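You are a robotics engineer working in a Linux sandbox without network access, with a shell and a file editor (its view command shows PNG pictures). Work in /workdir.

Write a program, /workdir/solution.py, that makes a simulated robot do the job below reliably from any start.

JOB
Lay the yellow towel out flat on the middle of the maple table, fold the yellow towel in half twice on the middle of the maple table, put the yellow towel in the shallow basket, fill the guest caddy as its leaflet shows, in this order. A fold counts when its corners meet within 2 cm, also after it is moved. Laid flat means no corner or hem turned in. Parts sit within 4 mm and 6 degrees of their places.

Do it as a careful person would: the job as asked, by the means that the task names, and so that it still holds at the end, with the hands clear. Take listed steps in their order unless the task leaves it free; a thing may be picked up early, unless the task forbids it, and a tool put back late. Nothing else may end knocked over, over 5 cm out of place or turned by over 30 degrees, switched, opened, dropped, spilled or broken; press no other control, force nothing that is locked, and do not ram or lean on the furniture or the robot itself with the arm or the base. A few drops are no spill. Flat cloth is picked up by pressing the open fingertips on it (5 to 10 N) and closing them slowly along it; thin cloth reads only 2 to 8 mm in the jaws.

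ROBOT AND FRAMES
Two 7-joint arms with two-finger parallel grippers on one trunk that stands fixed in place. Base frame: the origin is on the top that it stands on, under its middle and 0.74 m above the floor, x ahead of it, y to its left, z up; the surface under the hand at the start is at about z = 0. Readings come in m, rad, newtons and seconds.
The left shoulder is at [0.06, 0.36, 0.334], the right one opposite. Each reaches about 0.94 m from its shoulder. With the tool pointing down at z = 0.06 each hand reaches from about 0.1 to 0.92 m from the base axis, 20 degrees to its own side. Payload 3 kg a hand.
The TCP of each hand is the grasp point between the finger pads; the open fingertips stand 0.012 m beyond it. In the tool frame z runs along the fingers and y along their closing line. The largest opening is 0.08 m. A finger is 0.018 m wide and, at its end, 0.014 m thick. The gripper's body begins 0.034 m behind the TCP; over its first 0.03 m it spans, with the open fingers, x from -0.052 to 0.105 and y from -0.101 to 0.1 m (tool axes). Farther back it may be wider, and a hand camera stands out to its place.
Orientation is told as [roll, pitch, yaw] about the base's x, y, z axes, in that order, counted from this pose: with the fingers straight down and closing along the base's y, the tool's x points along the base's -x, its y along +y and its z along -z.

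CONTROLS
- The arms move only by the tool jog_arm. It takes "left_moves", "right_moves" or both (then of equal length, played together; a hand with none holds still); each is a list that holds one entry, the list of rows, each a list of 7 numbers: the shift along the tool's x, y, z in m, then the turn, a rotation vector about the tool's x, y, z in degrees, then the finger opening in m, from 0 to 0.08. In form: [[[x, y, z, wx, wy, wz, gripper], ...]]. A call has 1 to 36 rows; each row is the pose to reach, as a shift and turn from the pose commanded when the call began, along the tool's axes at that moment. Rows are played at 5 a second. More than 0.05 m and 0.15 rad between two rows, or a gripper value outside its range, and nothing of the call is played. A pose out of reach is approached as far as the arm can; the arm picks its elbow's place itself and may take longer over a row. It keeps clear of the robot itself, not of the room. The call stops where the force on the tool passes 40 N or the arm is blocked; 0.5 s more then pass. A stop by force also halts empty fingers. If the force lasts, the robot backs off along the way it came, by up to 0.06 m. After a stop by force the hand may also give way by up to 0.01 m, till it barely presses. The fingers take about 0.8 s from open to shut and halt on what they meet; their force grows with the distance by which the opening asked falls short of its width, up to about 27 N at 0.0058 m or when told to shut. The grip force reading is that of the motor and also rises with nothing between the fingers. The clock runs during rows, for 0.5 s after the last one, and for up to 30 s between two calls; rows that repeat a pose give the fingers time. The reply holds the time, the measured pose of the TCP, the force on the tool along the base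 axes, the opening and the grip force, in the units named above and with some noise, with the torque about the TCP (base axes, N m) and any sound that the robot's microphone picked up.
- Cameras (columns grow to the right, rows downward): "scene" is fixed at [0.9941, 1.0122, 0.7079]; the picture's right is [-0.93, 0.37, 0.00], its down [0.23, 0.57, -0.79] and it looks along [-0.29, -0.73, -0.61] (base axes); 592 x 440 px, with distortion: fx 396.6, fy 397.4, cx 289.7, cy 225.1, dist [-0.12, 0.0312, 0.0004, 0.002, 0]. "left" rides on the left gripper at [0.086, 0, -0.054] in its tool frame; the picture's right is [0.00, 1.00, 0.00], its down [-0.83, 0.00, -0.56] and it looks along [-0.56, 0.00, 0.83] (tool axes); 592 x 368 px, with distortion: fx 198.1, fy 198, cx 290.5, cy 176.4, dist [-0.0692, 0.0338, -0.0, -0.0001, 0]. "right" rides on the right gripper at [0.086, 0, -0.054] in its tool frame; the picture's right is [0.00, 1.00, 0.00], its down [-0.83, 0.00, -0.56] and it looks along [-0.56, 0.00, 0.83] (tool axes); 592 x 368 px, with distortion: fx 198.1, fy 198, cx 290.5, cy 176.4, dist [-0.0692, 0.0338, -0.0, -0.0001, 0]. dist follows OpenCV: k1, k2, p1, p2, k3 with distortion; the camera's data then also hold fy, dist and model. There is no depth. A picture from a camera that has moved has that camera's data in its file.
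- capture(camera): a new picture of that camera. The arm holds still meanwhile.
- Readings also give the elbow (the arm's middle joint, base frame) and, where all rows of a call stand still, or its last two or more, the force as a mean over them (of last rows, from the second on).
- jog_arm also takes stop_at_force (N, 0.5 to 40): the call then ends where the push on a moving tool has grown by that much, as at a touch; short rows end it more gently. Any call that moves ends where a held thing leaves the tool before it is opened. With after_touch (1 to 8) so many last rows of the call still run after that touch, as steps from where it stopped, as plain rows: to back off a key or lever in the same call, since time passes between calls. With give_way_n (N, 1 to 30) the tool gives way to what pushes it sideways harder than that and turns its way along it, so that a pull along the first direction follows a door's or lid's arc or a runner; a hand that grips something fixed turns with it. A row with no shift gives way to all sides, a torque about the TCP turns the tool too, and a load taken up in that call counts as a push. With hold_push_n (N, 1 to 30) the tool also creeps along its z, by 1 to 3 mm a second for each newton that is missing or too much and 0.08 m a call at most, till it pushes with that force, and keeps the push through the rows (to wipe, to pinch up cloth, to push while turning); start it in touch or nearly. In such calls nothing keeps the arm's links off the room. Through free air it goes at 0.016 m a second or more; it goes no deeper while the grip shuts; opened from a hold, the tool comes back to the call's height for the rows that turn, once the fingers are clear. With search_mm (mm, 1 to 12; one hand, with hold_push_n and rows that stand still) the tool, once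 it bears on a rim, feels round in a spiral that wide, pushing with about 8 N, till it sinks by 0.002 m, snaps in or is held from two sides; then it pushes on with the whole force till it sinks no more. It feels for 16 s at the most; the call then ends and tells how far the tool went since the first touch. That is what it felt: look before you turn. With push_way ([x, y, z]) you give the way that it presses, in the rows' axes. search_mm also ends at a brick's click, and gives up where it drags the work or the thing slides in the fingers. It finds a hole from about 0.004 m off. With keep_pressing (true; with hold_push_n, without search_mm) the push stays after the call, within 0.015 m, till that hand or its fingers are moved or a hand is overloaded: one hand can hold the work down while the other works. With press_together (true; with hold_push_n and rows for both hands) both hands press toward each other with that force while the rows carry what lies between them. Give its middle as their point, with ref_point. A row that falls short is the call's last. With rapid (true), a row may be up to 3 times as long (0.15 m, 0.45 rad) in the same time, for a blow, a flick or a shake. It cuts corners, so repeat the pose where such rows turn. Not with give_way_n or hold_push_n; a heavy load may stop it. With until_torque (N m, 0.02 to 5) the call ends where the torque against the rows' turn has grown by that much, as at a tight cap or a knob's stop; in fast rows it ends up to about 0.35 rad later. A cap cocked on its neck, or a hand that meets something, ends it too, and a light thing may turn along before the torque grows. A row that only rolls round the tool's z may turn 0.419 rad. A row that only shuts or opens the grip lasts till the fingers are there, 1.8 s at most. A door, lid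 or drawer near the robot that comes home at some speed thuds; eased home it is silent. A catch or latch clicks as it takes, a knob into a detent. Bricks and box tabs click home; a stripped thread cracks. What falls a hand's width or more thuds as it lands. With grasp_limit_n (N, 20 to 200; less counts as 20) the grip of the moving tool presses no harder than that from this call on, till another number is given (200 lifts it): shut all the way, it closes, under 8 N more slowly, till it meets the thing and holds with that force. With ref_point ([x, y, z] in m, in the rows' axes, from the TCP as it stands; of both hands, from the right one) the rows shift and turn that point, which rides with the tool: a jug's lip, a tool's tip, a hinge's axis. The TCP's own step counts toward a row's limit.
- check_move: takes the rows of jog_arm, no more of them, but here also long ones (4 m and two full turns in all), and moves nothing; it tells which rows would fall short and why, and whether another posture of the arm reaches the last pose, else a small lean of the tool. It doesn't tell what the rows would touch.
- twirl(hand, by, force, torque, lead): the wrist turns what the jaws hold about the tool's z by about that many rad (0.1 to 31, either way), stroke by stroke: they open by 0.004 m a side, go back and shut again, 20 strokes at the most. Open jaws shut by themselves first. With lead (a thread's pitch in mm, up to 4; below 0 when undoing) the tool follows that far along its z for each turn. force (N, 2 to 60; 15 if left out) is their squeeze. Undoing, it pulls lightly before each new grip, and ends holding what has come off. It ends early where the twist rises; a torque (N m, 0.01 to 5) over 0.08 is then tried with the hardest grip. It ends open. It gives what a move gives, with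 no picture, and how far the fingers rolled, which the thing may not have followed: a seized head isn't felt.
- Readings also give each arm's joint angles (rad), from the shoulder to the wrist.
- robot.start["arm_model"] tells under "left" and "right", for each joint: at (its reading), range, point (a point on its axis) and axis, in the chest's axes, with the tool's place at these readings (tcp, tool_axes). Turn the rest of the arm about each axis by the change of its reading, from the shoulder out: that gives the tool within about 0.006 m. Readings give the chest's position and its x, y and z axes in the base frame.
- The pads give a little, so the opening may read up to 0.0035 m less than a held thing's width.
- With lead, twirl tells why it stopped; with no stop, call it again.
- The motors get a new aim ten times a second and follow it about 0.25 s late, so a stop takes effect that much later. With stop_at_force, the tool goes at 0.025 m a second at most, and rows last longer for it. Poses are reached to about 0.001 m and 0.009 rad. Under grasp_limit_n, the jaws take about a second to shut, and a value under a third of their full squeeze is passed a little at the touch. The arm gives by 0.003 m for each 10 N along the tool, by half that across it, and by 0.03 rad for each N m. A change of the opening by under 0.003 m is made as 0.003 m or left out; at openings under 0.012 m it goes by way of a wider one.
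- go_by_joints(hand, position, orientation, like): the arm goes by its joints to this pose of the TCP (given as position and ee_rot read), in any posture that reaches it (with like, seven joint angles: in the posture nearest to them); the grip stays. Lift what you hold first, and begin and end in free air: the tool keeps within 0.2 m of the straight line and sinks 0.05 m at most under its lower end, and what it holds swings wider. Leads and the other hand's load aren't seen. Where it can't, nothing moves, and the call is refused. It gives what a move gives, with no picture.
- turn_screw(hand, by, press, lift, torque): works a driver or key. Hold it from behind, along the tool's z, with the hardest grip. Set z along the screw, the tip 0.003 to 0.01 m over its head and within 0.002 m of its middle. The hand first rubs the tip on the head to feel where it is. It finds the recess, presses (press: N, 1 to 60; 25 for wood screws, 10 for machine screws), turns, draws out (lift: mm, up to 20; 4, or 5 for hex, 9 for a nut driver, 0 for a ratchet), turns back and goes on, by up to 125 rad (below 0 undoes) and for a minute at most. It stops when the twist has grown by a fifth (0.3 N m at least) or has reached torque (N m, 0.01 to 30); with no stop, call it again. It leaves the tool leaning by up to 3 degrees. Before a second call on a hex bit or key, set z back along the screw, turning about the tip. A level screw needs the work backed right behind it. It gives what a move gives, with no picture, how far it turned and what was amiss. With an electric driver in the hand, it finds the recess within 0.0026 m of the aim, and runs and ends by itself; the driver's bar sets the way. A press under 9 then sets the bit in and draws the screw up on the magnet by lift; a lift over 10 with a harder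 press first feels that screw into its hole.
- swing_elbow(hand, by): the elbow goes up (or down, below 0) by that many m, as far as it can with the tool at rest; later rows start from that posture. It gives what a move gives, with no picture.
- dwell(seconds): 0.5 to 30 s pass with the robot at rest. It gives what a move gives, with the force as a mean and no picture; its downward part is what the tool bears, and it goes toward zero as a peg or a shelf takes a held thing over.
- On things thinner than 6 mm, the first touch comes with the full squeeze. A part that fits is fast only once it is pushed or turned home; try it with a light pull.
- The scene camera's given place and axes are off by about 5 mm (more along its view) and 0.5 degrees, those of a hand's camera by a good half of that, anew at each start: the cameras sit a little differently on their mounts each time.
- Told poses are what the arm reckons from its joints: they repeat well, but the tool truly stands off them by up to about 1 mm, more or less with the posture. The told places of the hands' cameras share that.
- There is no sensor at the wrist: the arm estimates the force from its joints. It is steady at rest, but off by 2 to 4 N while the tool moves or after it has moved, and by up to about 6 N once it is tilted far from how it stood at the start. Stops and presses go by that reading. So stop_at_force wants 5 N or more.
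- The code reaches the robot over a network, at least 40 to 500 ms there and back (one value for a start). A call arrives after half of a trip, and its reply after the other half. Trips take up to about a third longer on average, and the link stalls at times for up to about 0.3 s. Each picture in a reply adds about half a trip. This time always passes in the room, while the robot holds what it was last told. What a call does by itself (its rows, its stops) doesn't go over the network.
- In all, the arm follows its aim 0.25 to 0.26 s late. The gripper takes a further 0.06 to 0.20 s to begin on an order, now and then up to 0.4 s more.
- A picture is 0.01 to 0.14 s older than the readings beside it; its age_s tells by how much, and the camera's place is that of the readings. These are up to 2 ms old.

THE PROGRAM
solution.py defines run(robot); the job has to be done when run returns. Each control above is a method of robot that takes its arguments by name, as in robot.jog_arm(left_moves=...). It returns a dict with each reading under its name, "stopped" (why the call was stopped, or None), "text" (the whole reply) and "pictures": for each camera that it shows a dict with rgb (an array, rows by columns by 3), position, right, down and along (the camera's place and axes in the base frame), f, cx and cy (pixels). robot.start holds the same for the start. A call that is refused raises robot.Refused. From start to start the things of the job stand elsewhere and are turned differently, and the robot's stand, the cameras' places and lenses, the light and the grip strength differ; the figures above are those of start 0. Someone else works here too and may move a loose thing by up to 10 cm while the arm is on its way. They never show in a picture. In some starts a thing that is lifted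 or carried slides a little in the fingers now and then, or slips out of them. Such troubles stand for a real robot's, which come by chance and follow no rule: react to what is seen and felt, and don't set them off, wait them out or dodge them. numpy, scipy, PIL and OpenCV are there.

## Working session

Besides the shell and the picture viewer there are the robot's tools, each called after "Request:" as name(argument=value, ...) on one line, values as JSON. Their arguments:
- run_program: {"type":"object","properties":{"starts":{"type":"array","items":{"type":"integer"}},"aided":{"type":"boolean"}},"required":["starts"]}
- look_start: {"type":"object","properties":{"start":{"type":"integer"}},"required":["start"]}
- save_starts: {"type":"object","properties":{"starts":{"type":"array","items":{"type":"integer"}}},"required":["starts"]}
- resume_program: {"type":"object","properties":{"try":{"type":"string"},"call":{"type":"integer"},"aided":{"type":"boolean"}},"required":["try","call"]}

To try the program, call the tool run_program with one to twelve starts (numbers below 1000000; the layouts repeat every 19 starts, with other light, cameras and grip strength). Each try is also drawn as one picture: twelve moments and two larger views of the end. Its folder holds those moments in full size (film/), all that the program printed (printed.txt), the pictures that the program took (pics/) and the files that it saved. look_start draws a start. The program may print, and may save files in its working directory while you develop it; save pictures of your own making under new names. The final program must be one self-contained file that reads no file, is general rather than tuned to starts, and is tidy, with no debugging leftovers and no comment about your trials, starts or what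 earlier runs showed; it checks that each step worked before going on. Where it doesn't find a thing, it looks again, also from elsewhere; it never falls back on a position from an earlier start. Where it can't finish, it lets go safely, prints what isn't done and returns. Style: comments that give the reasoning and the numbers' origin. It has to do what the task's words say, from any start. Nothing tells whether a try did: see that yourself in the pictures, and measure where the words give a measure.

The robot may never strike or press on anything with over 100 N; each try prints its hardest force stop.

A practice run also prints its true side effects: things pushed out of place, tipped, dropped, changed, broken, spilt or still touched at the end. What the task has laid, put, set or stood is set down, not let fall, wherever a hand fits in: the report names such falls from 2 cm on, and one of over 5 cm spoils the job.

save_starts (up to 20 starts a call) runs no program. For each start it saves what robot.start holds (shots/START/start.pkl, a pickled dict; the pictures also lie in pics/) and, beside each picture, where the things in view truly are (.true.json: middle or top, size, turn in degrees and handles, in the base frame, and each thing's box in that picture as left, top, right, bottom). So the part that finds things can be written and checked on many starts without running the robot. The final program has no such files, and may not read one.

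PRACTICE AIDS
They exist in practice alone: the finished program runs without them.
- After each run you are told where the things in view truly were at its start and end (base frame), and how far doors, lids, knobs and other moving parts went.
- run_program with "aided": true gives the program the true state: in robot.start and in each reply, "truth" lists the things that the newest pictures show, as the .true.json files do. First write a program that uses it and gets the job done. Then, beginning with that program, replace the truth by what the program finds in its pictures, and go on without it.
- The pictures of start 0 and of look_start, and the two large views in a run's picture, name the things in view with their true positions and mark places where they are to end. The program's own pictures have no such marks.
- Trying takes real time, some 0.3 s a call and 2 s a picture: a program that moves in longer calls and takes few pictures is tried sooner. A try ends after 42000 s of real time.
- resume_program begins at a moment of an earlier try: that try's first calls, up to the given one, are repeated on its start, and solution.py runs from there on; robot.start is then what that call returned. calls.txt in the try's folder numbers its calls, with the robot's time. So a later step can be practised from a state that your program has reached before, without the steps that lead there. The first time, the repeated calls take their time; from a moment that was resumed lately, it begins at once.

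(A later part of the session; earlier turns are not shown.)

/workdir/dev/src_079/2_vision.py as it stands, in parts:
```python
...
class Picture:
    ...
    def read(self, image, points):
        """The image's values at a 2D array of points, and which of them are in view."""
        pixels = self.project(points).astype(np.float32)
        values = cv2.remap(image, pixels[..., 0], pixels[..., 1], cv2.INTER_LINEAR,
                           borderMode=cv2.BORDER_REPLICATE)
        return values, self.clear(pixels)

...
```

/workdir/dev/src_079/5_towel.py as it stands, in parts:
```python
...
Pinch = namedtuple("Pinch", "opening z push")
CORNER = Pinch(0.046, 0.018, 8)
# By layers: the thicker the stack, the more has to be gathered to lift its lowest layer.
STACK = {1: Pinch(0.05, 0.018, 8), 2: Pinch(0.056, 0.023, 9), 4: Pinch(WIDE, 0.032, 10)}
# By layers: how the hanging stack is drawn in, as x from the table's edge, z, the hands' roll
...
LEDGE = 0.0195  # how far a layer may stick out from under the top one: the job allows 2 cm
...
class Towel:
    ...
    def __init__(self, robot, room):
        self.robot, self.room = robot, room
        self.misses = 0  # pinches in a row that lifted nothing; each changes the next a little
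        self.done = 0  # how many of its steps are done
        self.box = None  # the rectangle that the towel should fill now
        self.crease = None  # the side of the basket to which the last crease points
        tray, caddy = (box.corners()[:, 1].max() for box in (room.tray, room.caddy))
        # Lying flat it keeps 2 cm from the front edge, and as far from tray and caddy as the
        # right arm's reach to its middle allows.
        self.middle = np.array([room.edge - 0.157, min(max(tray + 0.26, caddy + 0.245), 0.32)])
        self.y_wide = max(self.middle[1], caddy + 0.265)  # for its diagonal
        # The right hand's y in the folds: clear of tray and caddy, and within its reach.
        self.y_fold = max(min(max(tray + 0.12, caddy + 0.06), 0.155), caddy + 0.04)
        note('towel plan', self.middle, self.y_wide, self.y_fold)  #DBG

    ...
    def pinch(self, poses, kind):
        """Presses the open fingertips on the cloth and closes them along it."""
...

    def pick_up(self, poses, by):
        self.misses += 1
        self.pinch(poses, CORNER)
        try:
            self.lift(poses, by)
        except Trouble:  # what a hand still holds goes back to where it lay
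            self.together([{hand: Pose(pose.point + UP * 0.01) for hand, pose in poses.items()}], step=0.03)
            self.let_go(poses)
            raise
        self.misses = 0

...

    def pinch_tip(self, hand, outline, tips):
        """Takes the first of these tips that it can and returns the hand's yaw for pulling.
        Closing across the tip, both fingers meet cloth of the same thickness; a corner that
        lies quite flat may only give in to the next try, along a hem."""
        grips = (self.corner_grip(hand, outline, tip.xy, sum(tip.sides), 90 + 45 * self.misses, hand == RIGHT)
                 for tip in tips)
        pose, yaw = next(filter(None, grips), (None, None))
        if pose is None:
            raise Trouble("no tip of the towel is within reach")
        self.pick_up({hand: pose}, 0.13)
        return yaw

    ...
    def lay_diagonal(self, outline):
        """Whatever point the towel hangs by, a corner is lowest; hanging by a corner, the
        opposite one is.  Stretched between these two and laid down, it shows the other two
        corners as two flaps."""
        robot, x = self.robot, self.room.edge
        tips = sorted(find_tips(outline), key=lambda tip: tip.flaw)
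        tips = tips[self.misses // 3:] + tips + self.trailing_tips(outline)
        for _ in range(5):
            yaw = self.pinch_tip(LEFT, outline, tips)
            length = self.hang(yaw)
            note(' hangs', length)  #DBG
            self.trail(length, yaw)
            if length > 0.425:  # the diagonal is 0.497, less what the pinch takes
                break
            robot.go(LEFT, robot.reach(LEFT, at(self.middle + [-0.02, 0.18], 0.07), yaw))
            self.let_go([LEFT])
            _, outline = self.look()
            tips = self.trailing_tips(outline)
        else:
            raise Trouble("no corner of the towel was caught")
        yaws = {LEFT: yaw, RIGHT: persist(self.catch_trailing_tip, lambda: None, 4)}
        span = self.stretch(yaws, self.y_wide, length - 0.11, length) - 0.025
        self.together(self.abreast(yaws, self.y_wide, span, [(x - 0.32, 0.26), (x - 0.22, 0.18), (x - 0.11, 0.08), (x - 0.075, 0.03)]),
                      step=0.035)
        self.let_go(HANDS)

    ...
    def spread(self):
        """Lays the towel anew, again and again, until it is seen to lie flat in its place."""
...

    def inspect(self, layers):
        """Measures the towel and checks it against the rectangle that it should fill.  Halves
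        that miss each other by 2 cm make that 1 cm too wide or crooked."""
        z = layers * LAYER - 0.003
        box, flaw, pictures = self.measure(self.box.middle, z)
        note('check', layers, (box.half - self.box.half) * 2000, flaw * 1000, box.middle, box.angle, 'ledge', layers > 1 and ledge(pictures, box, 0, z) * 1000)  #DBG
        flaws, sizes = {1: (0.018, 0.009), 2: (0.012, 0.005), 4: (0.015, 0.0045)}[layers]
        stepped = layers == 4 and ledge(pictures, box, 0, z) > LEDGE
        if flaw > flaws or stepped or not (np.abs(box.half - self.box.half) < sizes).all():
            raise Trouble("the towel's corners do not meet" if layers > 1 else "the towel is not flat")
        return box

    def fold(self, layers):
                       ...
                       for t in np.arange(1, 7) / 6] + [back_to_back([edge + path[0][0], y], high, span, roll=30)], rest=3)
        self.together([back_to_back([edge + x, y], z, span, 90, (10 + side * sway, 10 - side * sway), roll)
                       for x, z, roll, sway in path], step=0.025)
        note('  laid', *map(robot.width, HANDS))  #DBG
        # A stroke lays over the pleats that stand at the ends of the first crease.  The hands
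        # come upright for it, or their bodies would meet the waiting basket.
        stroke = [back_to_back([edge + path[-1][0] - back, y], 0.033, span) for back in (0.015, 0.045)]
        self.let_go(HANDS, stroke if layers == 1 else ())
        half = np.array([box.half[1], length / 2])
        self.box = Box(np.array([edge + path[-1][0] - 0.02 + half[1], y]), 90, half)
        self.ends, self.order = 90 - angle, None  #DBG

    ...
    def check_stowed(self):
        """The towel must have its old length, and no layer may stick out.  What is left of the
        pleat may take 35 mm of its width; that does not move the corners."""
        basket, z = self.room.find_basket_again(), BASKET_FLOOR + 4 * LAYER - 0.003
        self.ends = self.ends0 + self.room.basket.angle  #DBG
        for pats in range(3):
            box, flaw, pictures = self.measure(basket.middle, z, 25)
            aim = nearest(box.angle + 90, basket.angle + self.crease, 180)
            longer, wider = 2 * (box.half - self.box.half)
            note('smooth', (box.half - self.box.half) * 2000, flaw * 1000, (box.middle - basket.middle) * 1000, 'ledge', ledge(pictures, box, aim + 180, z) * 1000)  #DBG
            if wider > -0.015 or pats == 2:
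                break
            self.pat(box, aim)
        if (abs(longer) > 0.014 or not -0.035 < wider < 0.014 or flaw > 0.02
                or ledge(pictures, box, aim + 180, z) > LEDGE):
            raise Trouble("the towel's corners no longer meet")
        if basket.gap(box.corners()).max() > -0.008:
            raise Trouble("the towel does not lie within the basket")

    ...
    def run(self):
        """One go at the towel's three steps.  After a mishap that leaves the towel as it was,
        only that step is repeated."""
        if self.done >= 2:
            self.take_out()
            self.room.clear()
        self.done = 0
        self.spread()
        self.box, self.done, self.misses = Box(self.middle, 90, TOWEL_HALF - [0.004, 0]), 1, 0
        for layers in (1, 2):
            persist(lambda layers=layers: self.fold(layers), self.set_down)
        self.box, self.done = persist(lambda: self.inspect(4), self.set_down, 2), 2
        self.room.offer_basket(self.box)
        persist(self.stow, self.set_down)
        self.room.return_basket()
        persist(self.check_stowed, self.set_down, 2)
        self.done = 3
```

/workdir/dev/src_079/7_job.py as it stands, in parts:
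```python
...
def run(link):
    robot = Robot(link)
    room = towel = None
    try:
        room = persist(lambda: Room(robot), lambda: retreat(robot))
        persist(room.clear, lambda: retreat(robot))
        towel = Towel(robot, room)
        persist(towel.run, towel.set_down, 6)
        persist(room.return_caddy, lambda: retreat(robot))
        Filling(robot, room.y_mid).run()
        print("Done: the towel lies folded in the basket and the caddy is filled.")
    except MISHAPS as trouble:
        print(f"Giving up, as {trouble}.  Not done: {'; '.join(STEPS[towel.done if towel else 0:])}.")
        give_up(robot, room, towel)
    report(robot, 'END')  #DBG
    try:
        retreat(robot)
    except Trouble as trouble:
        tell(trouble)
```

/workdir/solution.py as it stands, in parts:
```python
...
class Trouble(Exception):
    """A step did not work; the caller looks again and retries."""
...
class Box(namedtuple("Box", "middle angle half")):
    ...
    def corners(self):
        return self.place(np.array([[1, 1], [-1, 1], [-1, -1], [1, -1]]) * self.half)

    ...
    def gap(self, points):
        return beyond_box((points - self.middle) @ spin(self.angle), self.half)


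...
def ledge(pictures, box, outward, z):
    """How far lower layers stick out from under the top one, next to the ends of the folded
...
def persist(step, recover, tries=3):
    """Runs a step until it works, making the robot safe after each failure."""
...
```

View /workdir/v/m2012.png

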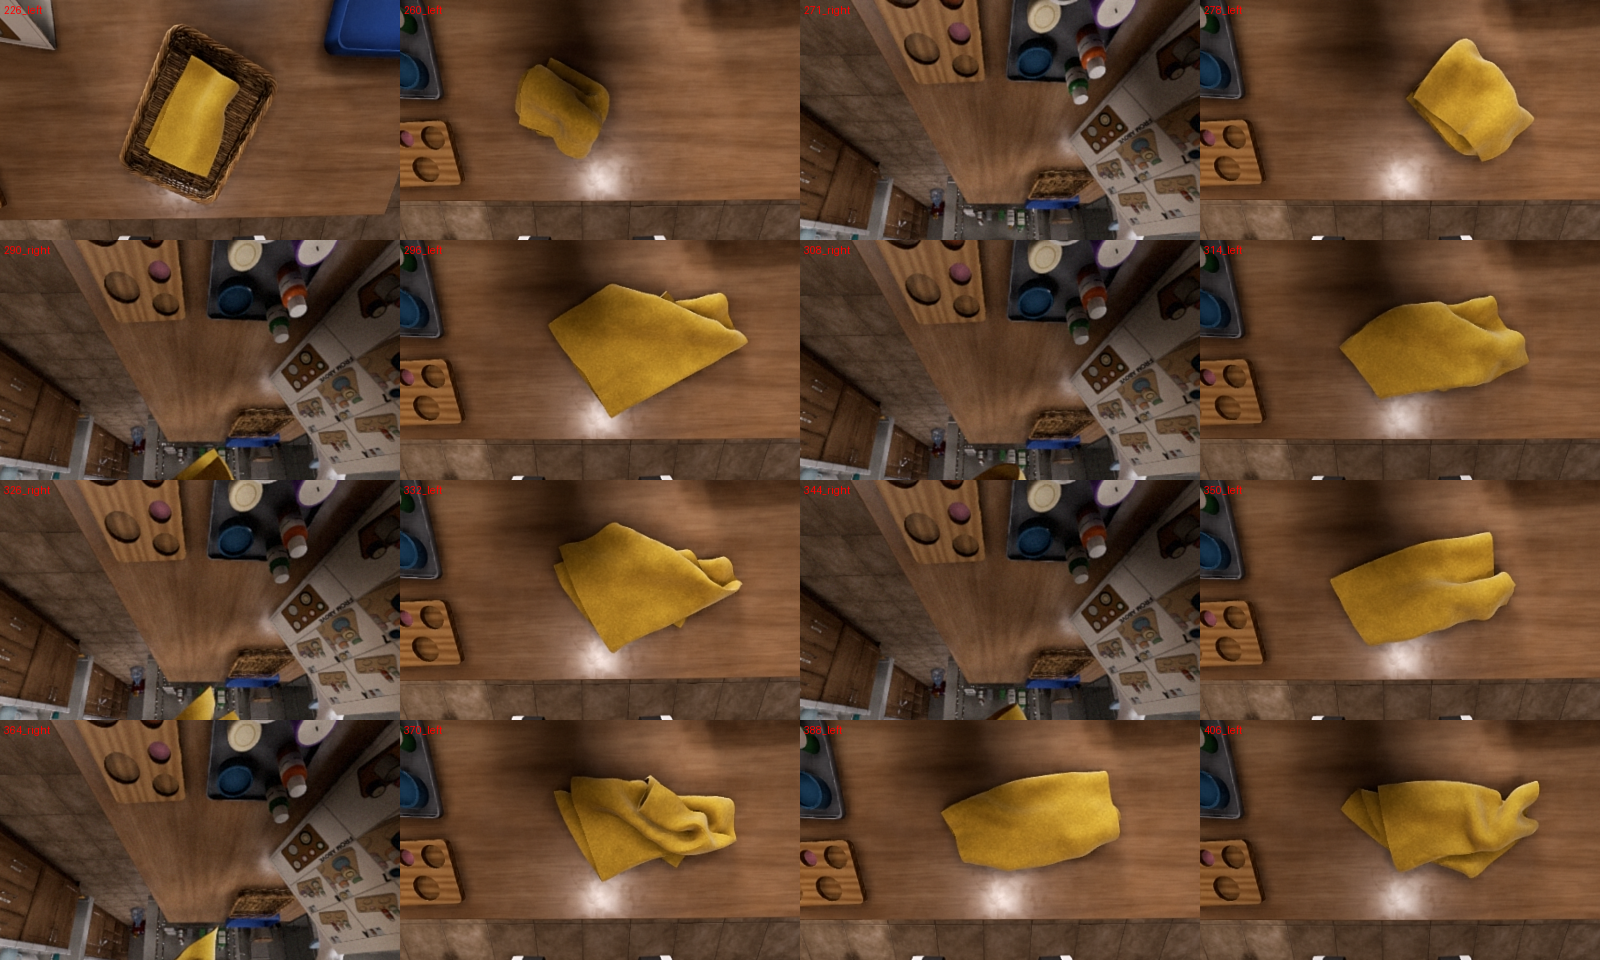

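```bash
cd /workdir; python3 - <<'E'
import glob,re,json
rows=[]
for r in sorted(glob.glob('runs/07[0-9]_start*')):
    try: L=open(r+'/log.txt').read().split('\n')
    except: continue
    for i,l in enumerate(L):
        if l.startswith('check 2') and 'pinched' in L[i+1]:
            P=[json.loads(x) for x in re.findall(r'\[[^\]]*\]',L[i+1])]
            nxt=L[i+2][:40]; c4=[s for s in L[i+2:i+9] if s.startswith('check 4')]
            rows.append((min(p[3] for p in P),r[5:],L[i+1].split()[1],[p[3] for p in P],[p[2] for p in P],nxt.strip(),re.sub(r'\[0\.\d+,-?0\.\d+\] ','',c4[0][8:]) if c4 and 'Trouble' not in nxt else ''))
rows.sort()
for r in rows:
    if r[0]<8.5 or r[2]!='m1': print(*r[1:])
print(len(rows))
E
```

```text
075_start1214 m1 [8.5, 4.0] [21.6, 21.0] Trouble: a layer of the towel was left b 
077_start1408 m1 [4.1, 8.5] [20.8, 20.3] Trouble: a layer of the towel was left b 
071_start803 m0 [4.5, 6.4] [21.0, 20.2] Trouble: a layer of the towel was left b 
071_start803 m0 [4.5, 8.7] [21.2, 20.6] Trouble: a layer of the towel was left b 
071_start803 m0 [7.3, 5.9] [21.8, 20.1] Trouble: a layer of the towel was left b 
073_start1009 m1 [6.5, 8.7] [21.5, 20.5] Trouble: a layer of the towel was left b 
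075_start1200 m1 [6.6, 8.4] [20.9, 19.7] Trouble: a layer of the towel was left b 
073_start1006 m1 [6.7, 8.1] [20.2, 20.6] Trouble: a layer of the towel was left b 
075_start1205 m1 [8.3, 6.7] [21.0, 20.0] Trouble: a layer of the towel was left b 
077_start1406 m1 [6.7, 8.3] [20.9, 21.1] Trouble: a layer of the towel was left b 
071_start804 m1 [6.8, 6.8] [19.9, 20.7] Trouble: a layer of the towel was left b 
073_start1018 m1 [6.8, 8.6] [21.1, 20.8] Trouble: a layer of the towel was left b 
079_start2025 m1 [6.9, 8.6] [20.3, 20.4] Trouble: a layer of the towel was left b 
072_start909 m1 [7.0, 8.5] [20.7, 19.9] lifted 0.006 0.0083 [7.2,57.5] 65.56 88.51
075_start1216 m1 [7.0, 7.0] [20.4, 21.1] Trouble: a layer of the towel was left b 
071_start804 m0 [7.1, 9.3] [20.1, 20.8] Trouble: a layer of the towel was left b 
070_start705 m0 [7.2, 8.4] [21.3, 20.8] Trouble: a layer of the towel was left b 
072_start904 m1 [7.3, 8.4] [21.1, 20.6] lifted 0.0069 0.0084 [13.2,57.1] 62 91.75
075_start1202 m1 [9.2, 7.3] [20.6, 20.6] Trouble: a layer of the towel was left b 
079_start2027 m1 [7.3, 7.7] [20.7, 20.3] Trouble: a layer of the towel was left b 
071_start804 m0 [7.4, 8.1] [20.0, 20.5] Trouble: a layer of the towel was left b 
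071_start804 m0 [7.4, 8.7] [20.2, 19.8] Trouble: a layer of the towel was left b 
079_start2018 m1 [7.4, 8.5] [20.7, 21.0] Trouble: a layer of the towel was left b 
075_start1214 m1 [8.8, 7.5] [21.3, 21.0] Trouble: a layer of the towel was left b 
075_start1203 m1 [7.9, 7.6] [20.9, 21.3] Trouble: a layer of the towel was left b 
076_start1302 m1 [8.6, 7.6] [20.9, 20.0] Trouble: a layer of the towel was left b 
073_start1005 m1 [10.6, 7.7] [22.9, 20.4] Trouble: a layer of the towel was left b 
075_start1200 m1 [8.8, 7.7] [20.7, 19.9] Trouble: a layer of the towel was left b 
075_start1204 m1 [7.7, 9.9] [20.8, 20.1] Trouble: a layer of the towel was left b 
078_start2004 m1 [8.1, 7.7] [22.1, 20.3] Trouble: a layer of the towel was left b 
078_start2004 m2 [9.5, 7.7] [21.3, 19.6] Trouble: a layer of the towel was left b 
070_start701 m0 [8.6, 7.8] [21.2, 20.9] lifted 0.0086 0.0078 [0.9,2.3] 8.146 86.43
073_start1003 m1 [7.8, 8.4] [20.9, 21.0] lifted 0.0078 0.0084 [2.5,4.5] 8.897 89.99
074_start1106 m1 [8.5, 7.8] [21.6, 20.9] lifted 0.0081 0.0078 [-1.4,8.0] 13.64 90.14 ledge 14
075_start1212 m1 [7.8, 8.9] [20.4, 22.0] lifted 0.0046 0.0078 [67.1,27.9] 63.03 87.08 ledge 29
077_start1411 m1 [8.6, 7.8] [21.4, 19.8] lifted 0.0083 0.0078 [-3.0,4.8] 7.363 87.39 ledge 4
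079_start2025 m2 [9.9, 7.8] [21.4, 19.3] lifted 0.0091 0.0074 [2.9,5.4] 10.14 88.81 ledge 17
079_start2017 m1 [11.0, 7.9] [21.8, 19.9] lifted 0.0091 0.0079 [-3.7,1.2] 7.625 89.17 ledge 3
070_start705 m0 [8.0, 8.0] [21.1, 20.5] lifted 0.008 0.0076 [1.8,5.8] 8.879 90.43
073_start1011 m1 [8.8, 8.0] [21.2, 19.8] lifted 0.0084 0.0077 [-1.6,3.6] 7.555 90.84
077_start1400 m1 [8.3, 8.0] [21.7, 20.8] lifted 0.0058 0.008 [14.9,50.9] 56.88 88.28 ledge 3
079_start2027 m1 [10.7, 8.0] [22.3, 20.0] lifted 0.0087 0.0079 [-1.0,4.3] 11.46 91.24 ledge 9
072_start910 m1 [8.6, 8.1] [21.1, 20.4] lifted 0.0083 0.0081 [-2.1,2.4] 7.335 88.7
074_start1117 m1 [8.4, 8.1] [19.3, 21.7] lifted 0.0084 0.0078 [2.8,4.0] 12.91 91.25 ledge 4
075_start1202 m2 [8.7, 8.1] [20.3, 19.7] lifted 0.0081 0.0078 [3.3,4.5] 9.943 92.73 ledge 12
076_start1303 m1 [8.4, 8.1] [21.7, 19.9] lifted 0.0084 0.0081 [-0.1,2.3] 8.175 90.14 ledge 1
076_start1307 m1 [8.1, 8.1] [20.1, 21.7] lifted 0.0078 0.0081 [5.1,4.8] 9.554 90.46 ledge 2
076_start1309 m1 [10.5, 8.1] [21.8, 19.9] lifted 0.0081 0.0078 [-1.1,4.3] 10.73 92.66 ledge 9
078_start2006 m1 [8.1, 8.4] [21.1, 20.5] lifted 0.0081 0.0084 [-0.1,6.8] 9.898 89.96 ledge 15
079_start2012 m1 [9.1, 8.1] [21.3, 20.2] lifted 0.0086 0.0078 [-0.0,3.2] 10.14 93.09 ledge 9
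079_start2022 m1 [8.8, 8.1] [21.4, 20.8] lifted 0.0081 0.0077 [-1.6,2.9] 9.853 90.58 ledge 3
070_start718 m0 [8.2, 8.5] [20.3, 22.4] lifted 0.008 0.0077 [1.4,5.9] 9.318 91.18
075_start1204 m2 [12.2, 8.2] [20.4, 19.2] lifted 0.0109 0.008 [6.0,8.4] 13.87 91.25 ledge 14
075_start1209 m1 [8.2, 8.6] [21.5, 19.9] lifted 0.0078 0.0074 [0.1,2.9] 7.527 90.85 ledge 12
076_start1301 m1 [9.8, 8.2] [21.4, 20.1] lifted 0.0091 0.008 [-2.3,4.9] 8.714 88.02 ledge 4
071_start805 m0 [9.0, 8.3] [21.7, 19.7] lifted 0.009 0.0083 [0.4,4.1] 9.819 90.4
073_start1013 m1 [8.3, 9.4] [20.5, 21.1] lifted 0.0081 0.0082 [-0.6,2.7] 7.061 88.72
076_start1311 m1 [8.3, 8.3] [21.5, 20.7] lifted 0.0079 0.0083 [-3.6,5.3] 9.406 87.68 ledge 5
070_start708 m0 [8.4, 9.6] [21.8, 21.0] lifted 0.0084 0.0082 [0.1,3.8] 8.104 88.42
072_start903 m1 [8.8, 8.4] [21.0, 20.5] lifted 0.0086 0.0083 [-2.2,2.3] 8.359 90.43
074_start1102 m1 [10.5, 8.4] [22.2, 20.0] lifted 0.0084 0.0084 [-0.5,5.1] 11.73 91.51 ledge 10
074_start1103 m1 [8.7, 8.4] [22.0, 20.2] lifted 0.0081 0.0084 [-2.7,5.5] 9.235 91.09 ledge 14
074_start1105 m1 [11.5, 8.4] [21.9, 19.8] lifted 0.0088 0.008 [1.1,4.1] 9.915 92.06 ledge 7
074_start1111 m1 [9.0, 8.4] [21.8, 21.0] lifted 0.009 0.0083 [-0.5,4.0] 8.31 91.02 ledge 1
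074_start1113 m1 [9.7, 8.4] [22.1, 20.6] lifted 0.0083 0.0084 [-0.1,3.9] 12.62 90.66 ledge 11
076_start1308 m1 [8.4, 8.8] [21.2, 20.4] lifted 0.0084 0.0088 [-1.1,6.6] 14.37 91.41 ledge 15
078_start2003 m1 [8.4, 10.5] [20.8, 19.2] lifted 0.0047 0.0081 [12.6,46.5] 52.91 89.69 ledge 51
078_start2007 m1 [8.7, 8.4] [21.5, 20.2] lifted 0.0084 0.0078 [-5.8,4.8] 8.671 88.06 ledge 7
078_start2008 m1 [9.3, 8.4] [21.3, 19.9] lifted 0.0074 0.0084 [2.2,6.1] 10.79 90.56 ledge 8
071_start802 m0 [8.5, 8.5] [20.6, 20.1] lifted 0.0077 0.0085 [8.2,32.7] 38.24 91.69
071_start807 m0 [8.8, 8.5] [20.8, 20.3] lifted 0.0086 0.0083 [1.1,2.2] 8.712 90.82
071_start808 m0 [10.1, 8.5] [21.2, 20.7] lifted 0.0092 0.0085 [-0.2,4.7] 10.56 91.1
071_start811 m0 [9.5, 8.5] [21.1, 20.1] lifted 0.0085 0.0083 [-1.3,4.0] 8.808 90.64
075_start1214 m2 [8.5, 8.5] [21.0, 20.4] lifted 0.0085 0.0085 [0.4,5.0] 18.39 86.79 ledge 14
077_start1406 m2 [8.5, 9.0] [20.8, 20.8] lifted 0.0085 0.009 [2.9,4.8] 6.801 90.42 ledge 2
077_start1408 m2 [10.4, 8.5] [20.4, 19.9] lifted 0.0092 0.0089 [1.6,7.9] 15.11 86.43 ledge 14
079_start2018 m2 [8.5, 9.0] [20.6, 20.6] lifted 0.0085 0.009 [4.1,11.0] 16.96 87.02 ledge 16
070_start709 m0 [9.0, 8.6] [21.8, 21.3] lifted 0.009 0.0082 [-1.12,0.623] 8.765 86.65
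071_start806 m0 [9.7, 8.6] [21.2, 19.7] lifted 0.0092 0.0086 [-1.5,3.9] 8.345 89.78
075_start1203 m2 [12.5, 8.6] [21.1, 21.0] lifted 0.0096 0.0083 [9.9,6.5] 11.19 90.27 ledge 17
070_start706 m0 [8.7, 8.7] [21.3, 19.6] lifted 0.0087 0.0087 [0.6,3.4] 8.271 89.39
071_start801 m0 [8.7, 9.9] [21.7, 20.2] lifted 0.0085 0.0087 [-0.9,3.8] 8.558 87.55
071_start810 m0 [8.7, 9.2] [21.8, 21.7] lifted 0.0084 0.0081 [-1.3,3.7] 7.876 89.02
073_start1009 m2 [8.7, 9.1] [21.5, 20.2] lifted 0.0087 0.0091 [2.9,5.0] 7.627 89.13
071_start800 m0 [10.8, 8.8] [21.7, 20.2] lifted 0.0099 0.0088 [-1.5,4.5] 8.067 90.63
073_start1006 m2 [9.7, 8.8] [23.7, 19.6] lifted 0.0085 0.0087 [2.6,5.6] 7.049 89.39
070_start700 m0 [8.9, 8.9] [21.3, 20.6] lifted 0.0089 0.0089 [1.293,0.284] 7.232 85.78
071_start809 m0 [9.7, 9.0] [20.7, 20.7] lifted 0.009 0.0086 [-1.8,3.4] 8.722 91.48
073_start1005 m2 [9.0, 9.0] [22.4, 20.5] lifted 0.0086 0.009 [2.4,5.9] 9.403 89.7
075_start1205 m2 [11.8, 9.0] [20.5, 20.1] lifted 0.0086 0.009 [7.7,7.7] 10.66 90.2 ledge 16
076_start1302 m2 [9.0, 9.9] [20.9, 19.8] lifted 0.009 0.0088 [1.8,6.6] 7.217 90.99 ledge 4
075_start1200 m2 [12.8, 9.2] [20.7, 19.9] lifted 0.0119 0.0092 
079_start2027 m2 [9.2, 9.8] [20.7, 19.5] lifted 0.0087 0.0091 [1.1,9.4] 15.8 90.05 ledge 18
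078_start2004 m3 [9.8, 9.3] [21.9, 20.3] lifted 0.0092 0.0092 [0.1,10.6] 12.98 85.08 ledge 19
071_start802 m0 [9.5, 10.7] [21.6, 20.7] lifted 0.009 0.008 [-1.0,3.3] 8.368 87.21
071_start803 m0 [9.5, 9.5] [22.0, 21.9] lifted 0.009 0.0081 [-1.5,7.1] 11.23 89.14
073_start1018 m2 [13.0, 10.1] [21.1, 20.4] lifted 0.0112 0.0101 [1.1,2.4] 5.916 87.4
136
```

```bash
cd /workdir; python3 - <<'E'
def sub(f,a,b):
    s=open(f).read(); assert s.count(a)==1,(f,a,s.count(a)); open(f,'w').write(s.replace(a,b))
T='src/5_towel.py'
sub(T,'''CORNER = Pinch(0.046, 0.018, 8)
''','''CORNER = Pinch(0.046, 0.018, 8)
TOP_LAYER = Pinch(0.038, 0.018, 7)  # gathers too little to take a second layer along
''')
sub(T,'''    def pick_up(self, poses, by):
        self.misses += 1
        self.pinch(poses, CORNER)
''','''    def pick_up(self, poses, by, kind=CORNER):
        self.misses += 1
        self.pinch(poses, kind)
''')
sub(T,'''    def pinch_tip(self, hand, outline, tips):''','''    def pinch_tip(self, hand, outline, tips, kind=CORNER):''')
sub(T,'''        self.pick_up({hand: pose}, 0.13)''','''        self.pick_up({hand: pose}, 0.13, kind)''')
sub(T,'''        for _ in range(5):
            yaw = self.pinch_tip(LEFT, outline, tips)
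''','''        for kind in (CORNER, CORNER, TOP_LAYER, TOP_LAYER, TOP_LAYER):  # if it stays short, it is doubled
            yaw = self.pinch_tip(LEFT, outline, tips, kind)
''')
sub(T,'''        self.crease = None  # the side''','''        self.goes = 0  # how often it has been begun; the first three are judged with a margin
        self.breadth = None  # half the width that the towel had before its last fold
        self.crease = None  # the side''')
sub(T,'''    def inspect(self, layers):
''','''    def inspect(self, layers, step=LEDGE):
''')
sub(T,'''ledge(pictures, box, 0, z) > LEDGE
''','''ledge(pictures, box, 0, z) > step
''')
sub(T,'''        half = np.array([box.half[1], length / 2])
''','''        half, self.breadth = np.array([box.half[1], length / 2]), length
''')
sub(T,'''        if basket.gap(box.corners()).max() > -0.008:
''','''        # The lowest layer is hidden, but what it lacks has gone into the crease and widens the
        # towel by half as much.  Its corner may lack 8 mm beyond the 12 that the bend takes.
        if self.goes <= 3 and 2 * box.half[1] - self.breadth > 0.004:
            raise Trouble("the towel's lowest layer seems to be drawn in")
        if basket.gap(box.corners()).max() > -0.008:
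''')
sub(T,'''        self.done = 0
        self.spread()
''','''        self.done, self.goes = 0, self.goes + 1
        self.spread()
''')
sub(T,'''        self.box, self.done = persist(lambda: self.inspect(4), self.set_down, 2), 2
''','''        margin = 0.006 if self.goes <= 3 else 0.0  # stowing draws the top layer in a little more
        self.box, self.done = persist(lambda: self.inspect(4, LEDGE - margin), self.set_down, 2), 2
''')
sub('src/7_job.py','persist(towel.run, towel.set_down, 6)','persist(towel.run, towel.set_down, 8)')
E
python3 build.py final; python3 -c "
import solution; print('ok')"; grep -n "note(\|DBG\|report(\|truth" solution.py | head; python3 -m pyflakes solution.py 2>&1 | head; awk 'length>125' solution.py | wc -l
```

```text
unused set() set()
1758 lines
ok
python3.13: No module named pyflakes
3
```

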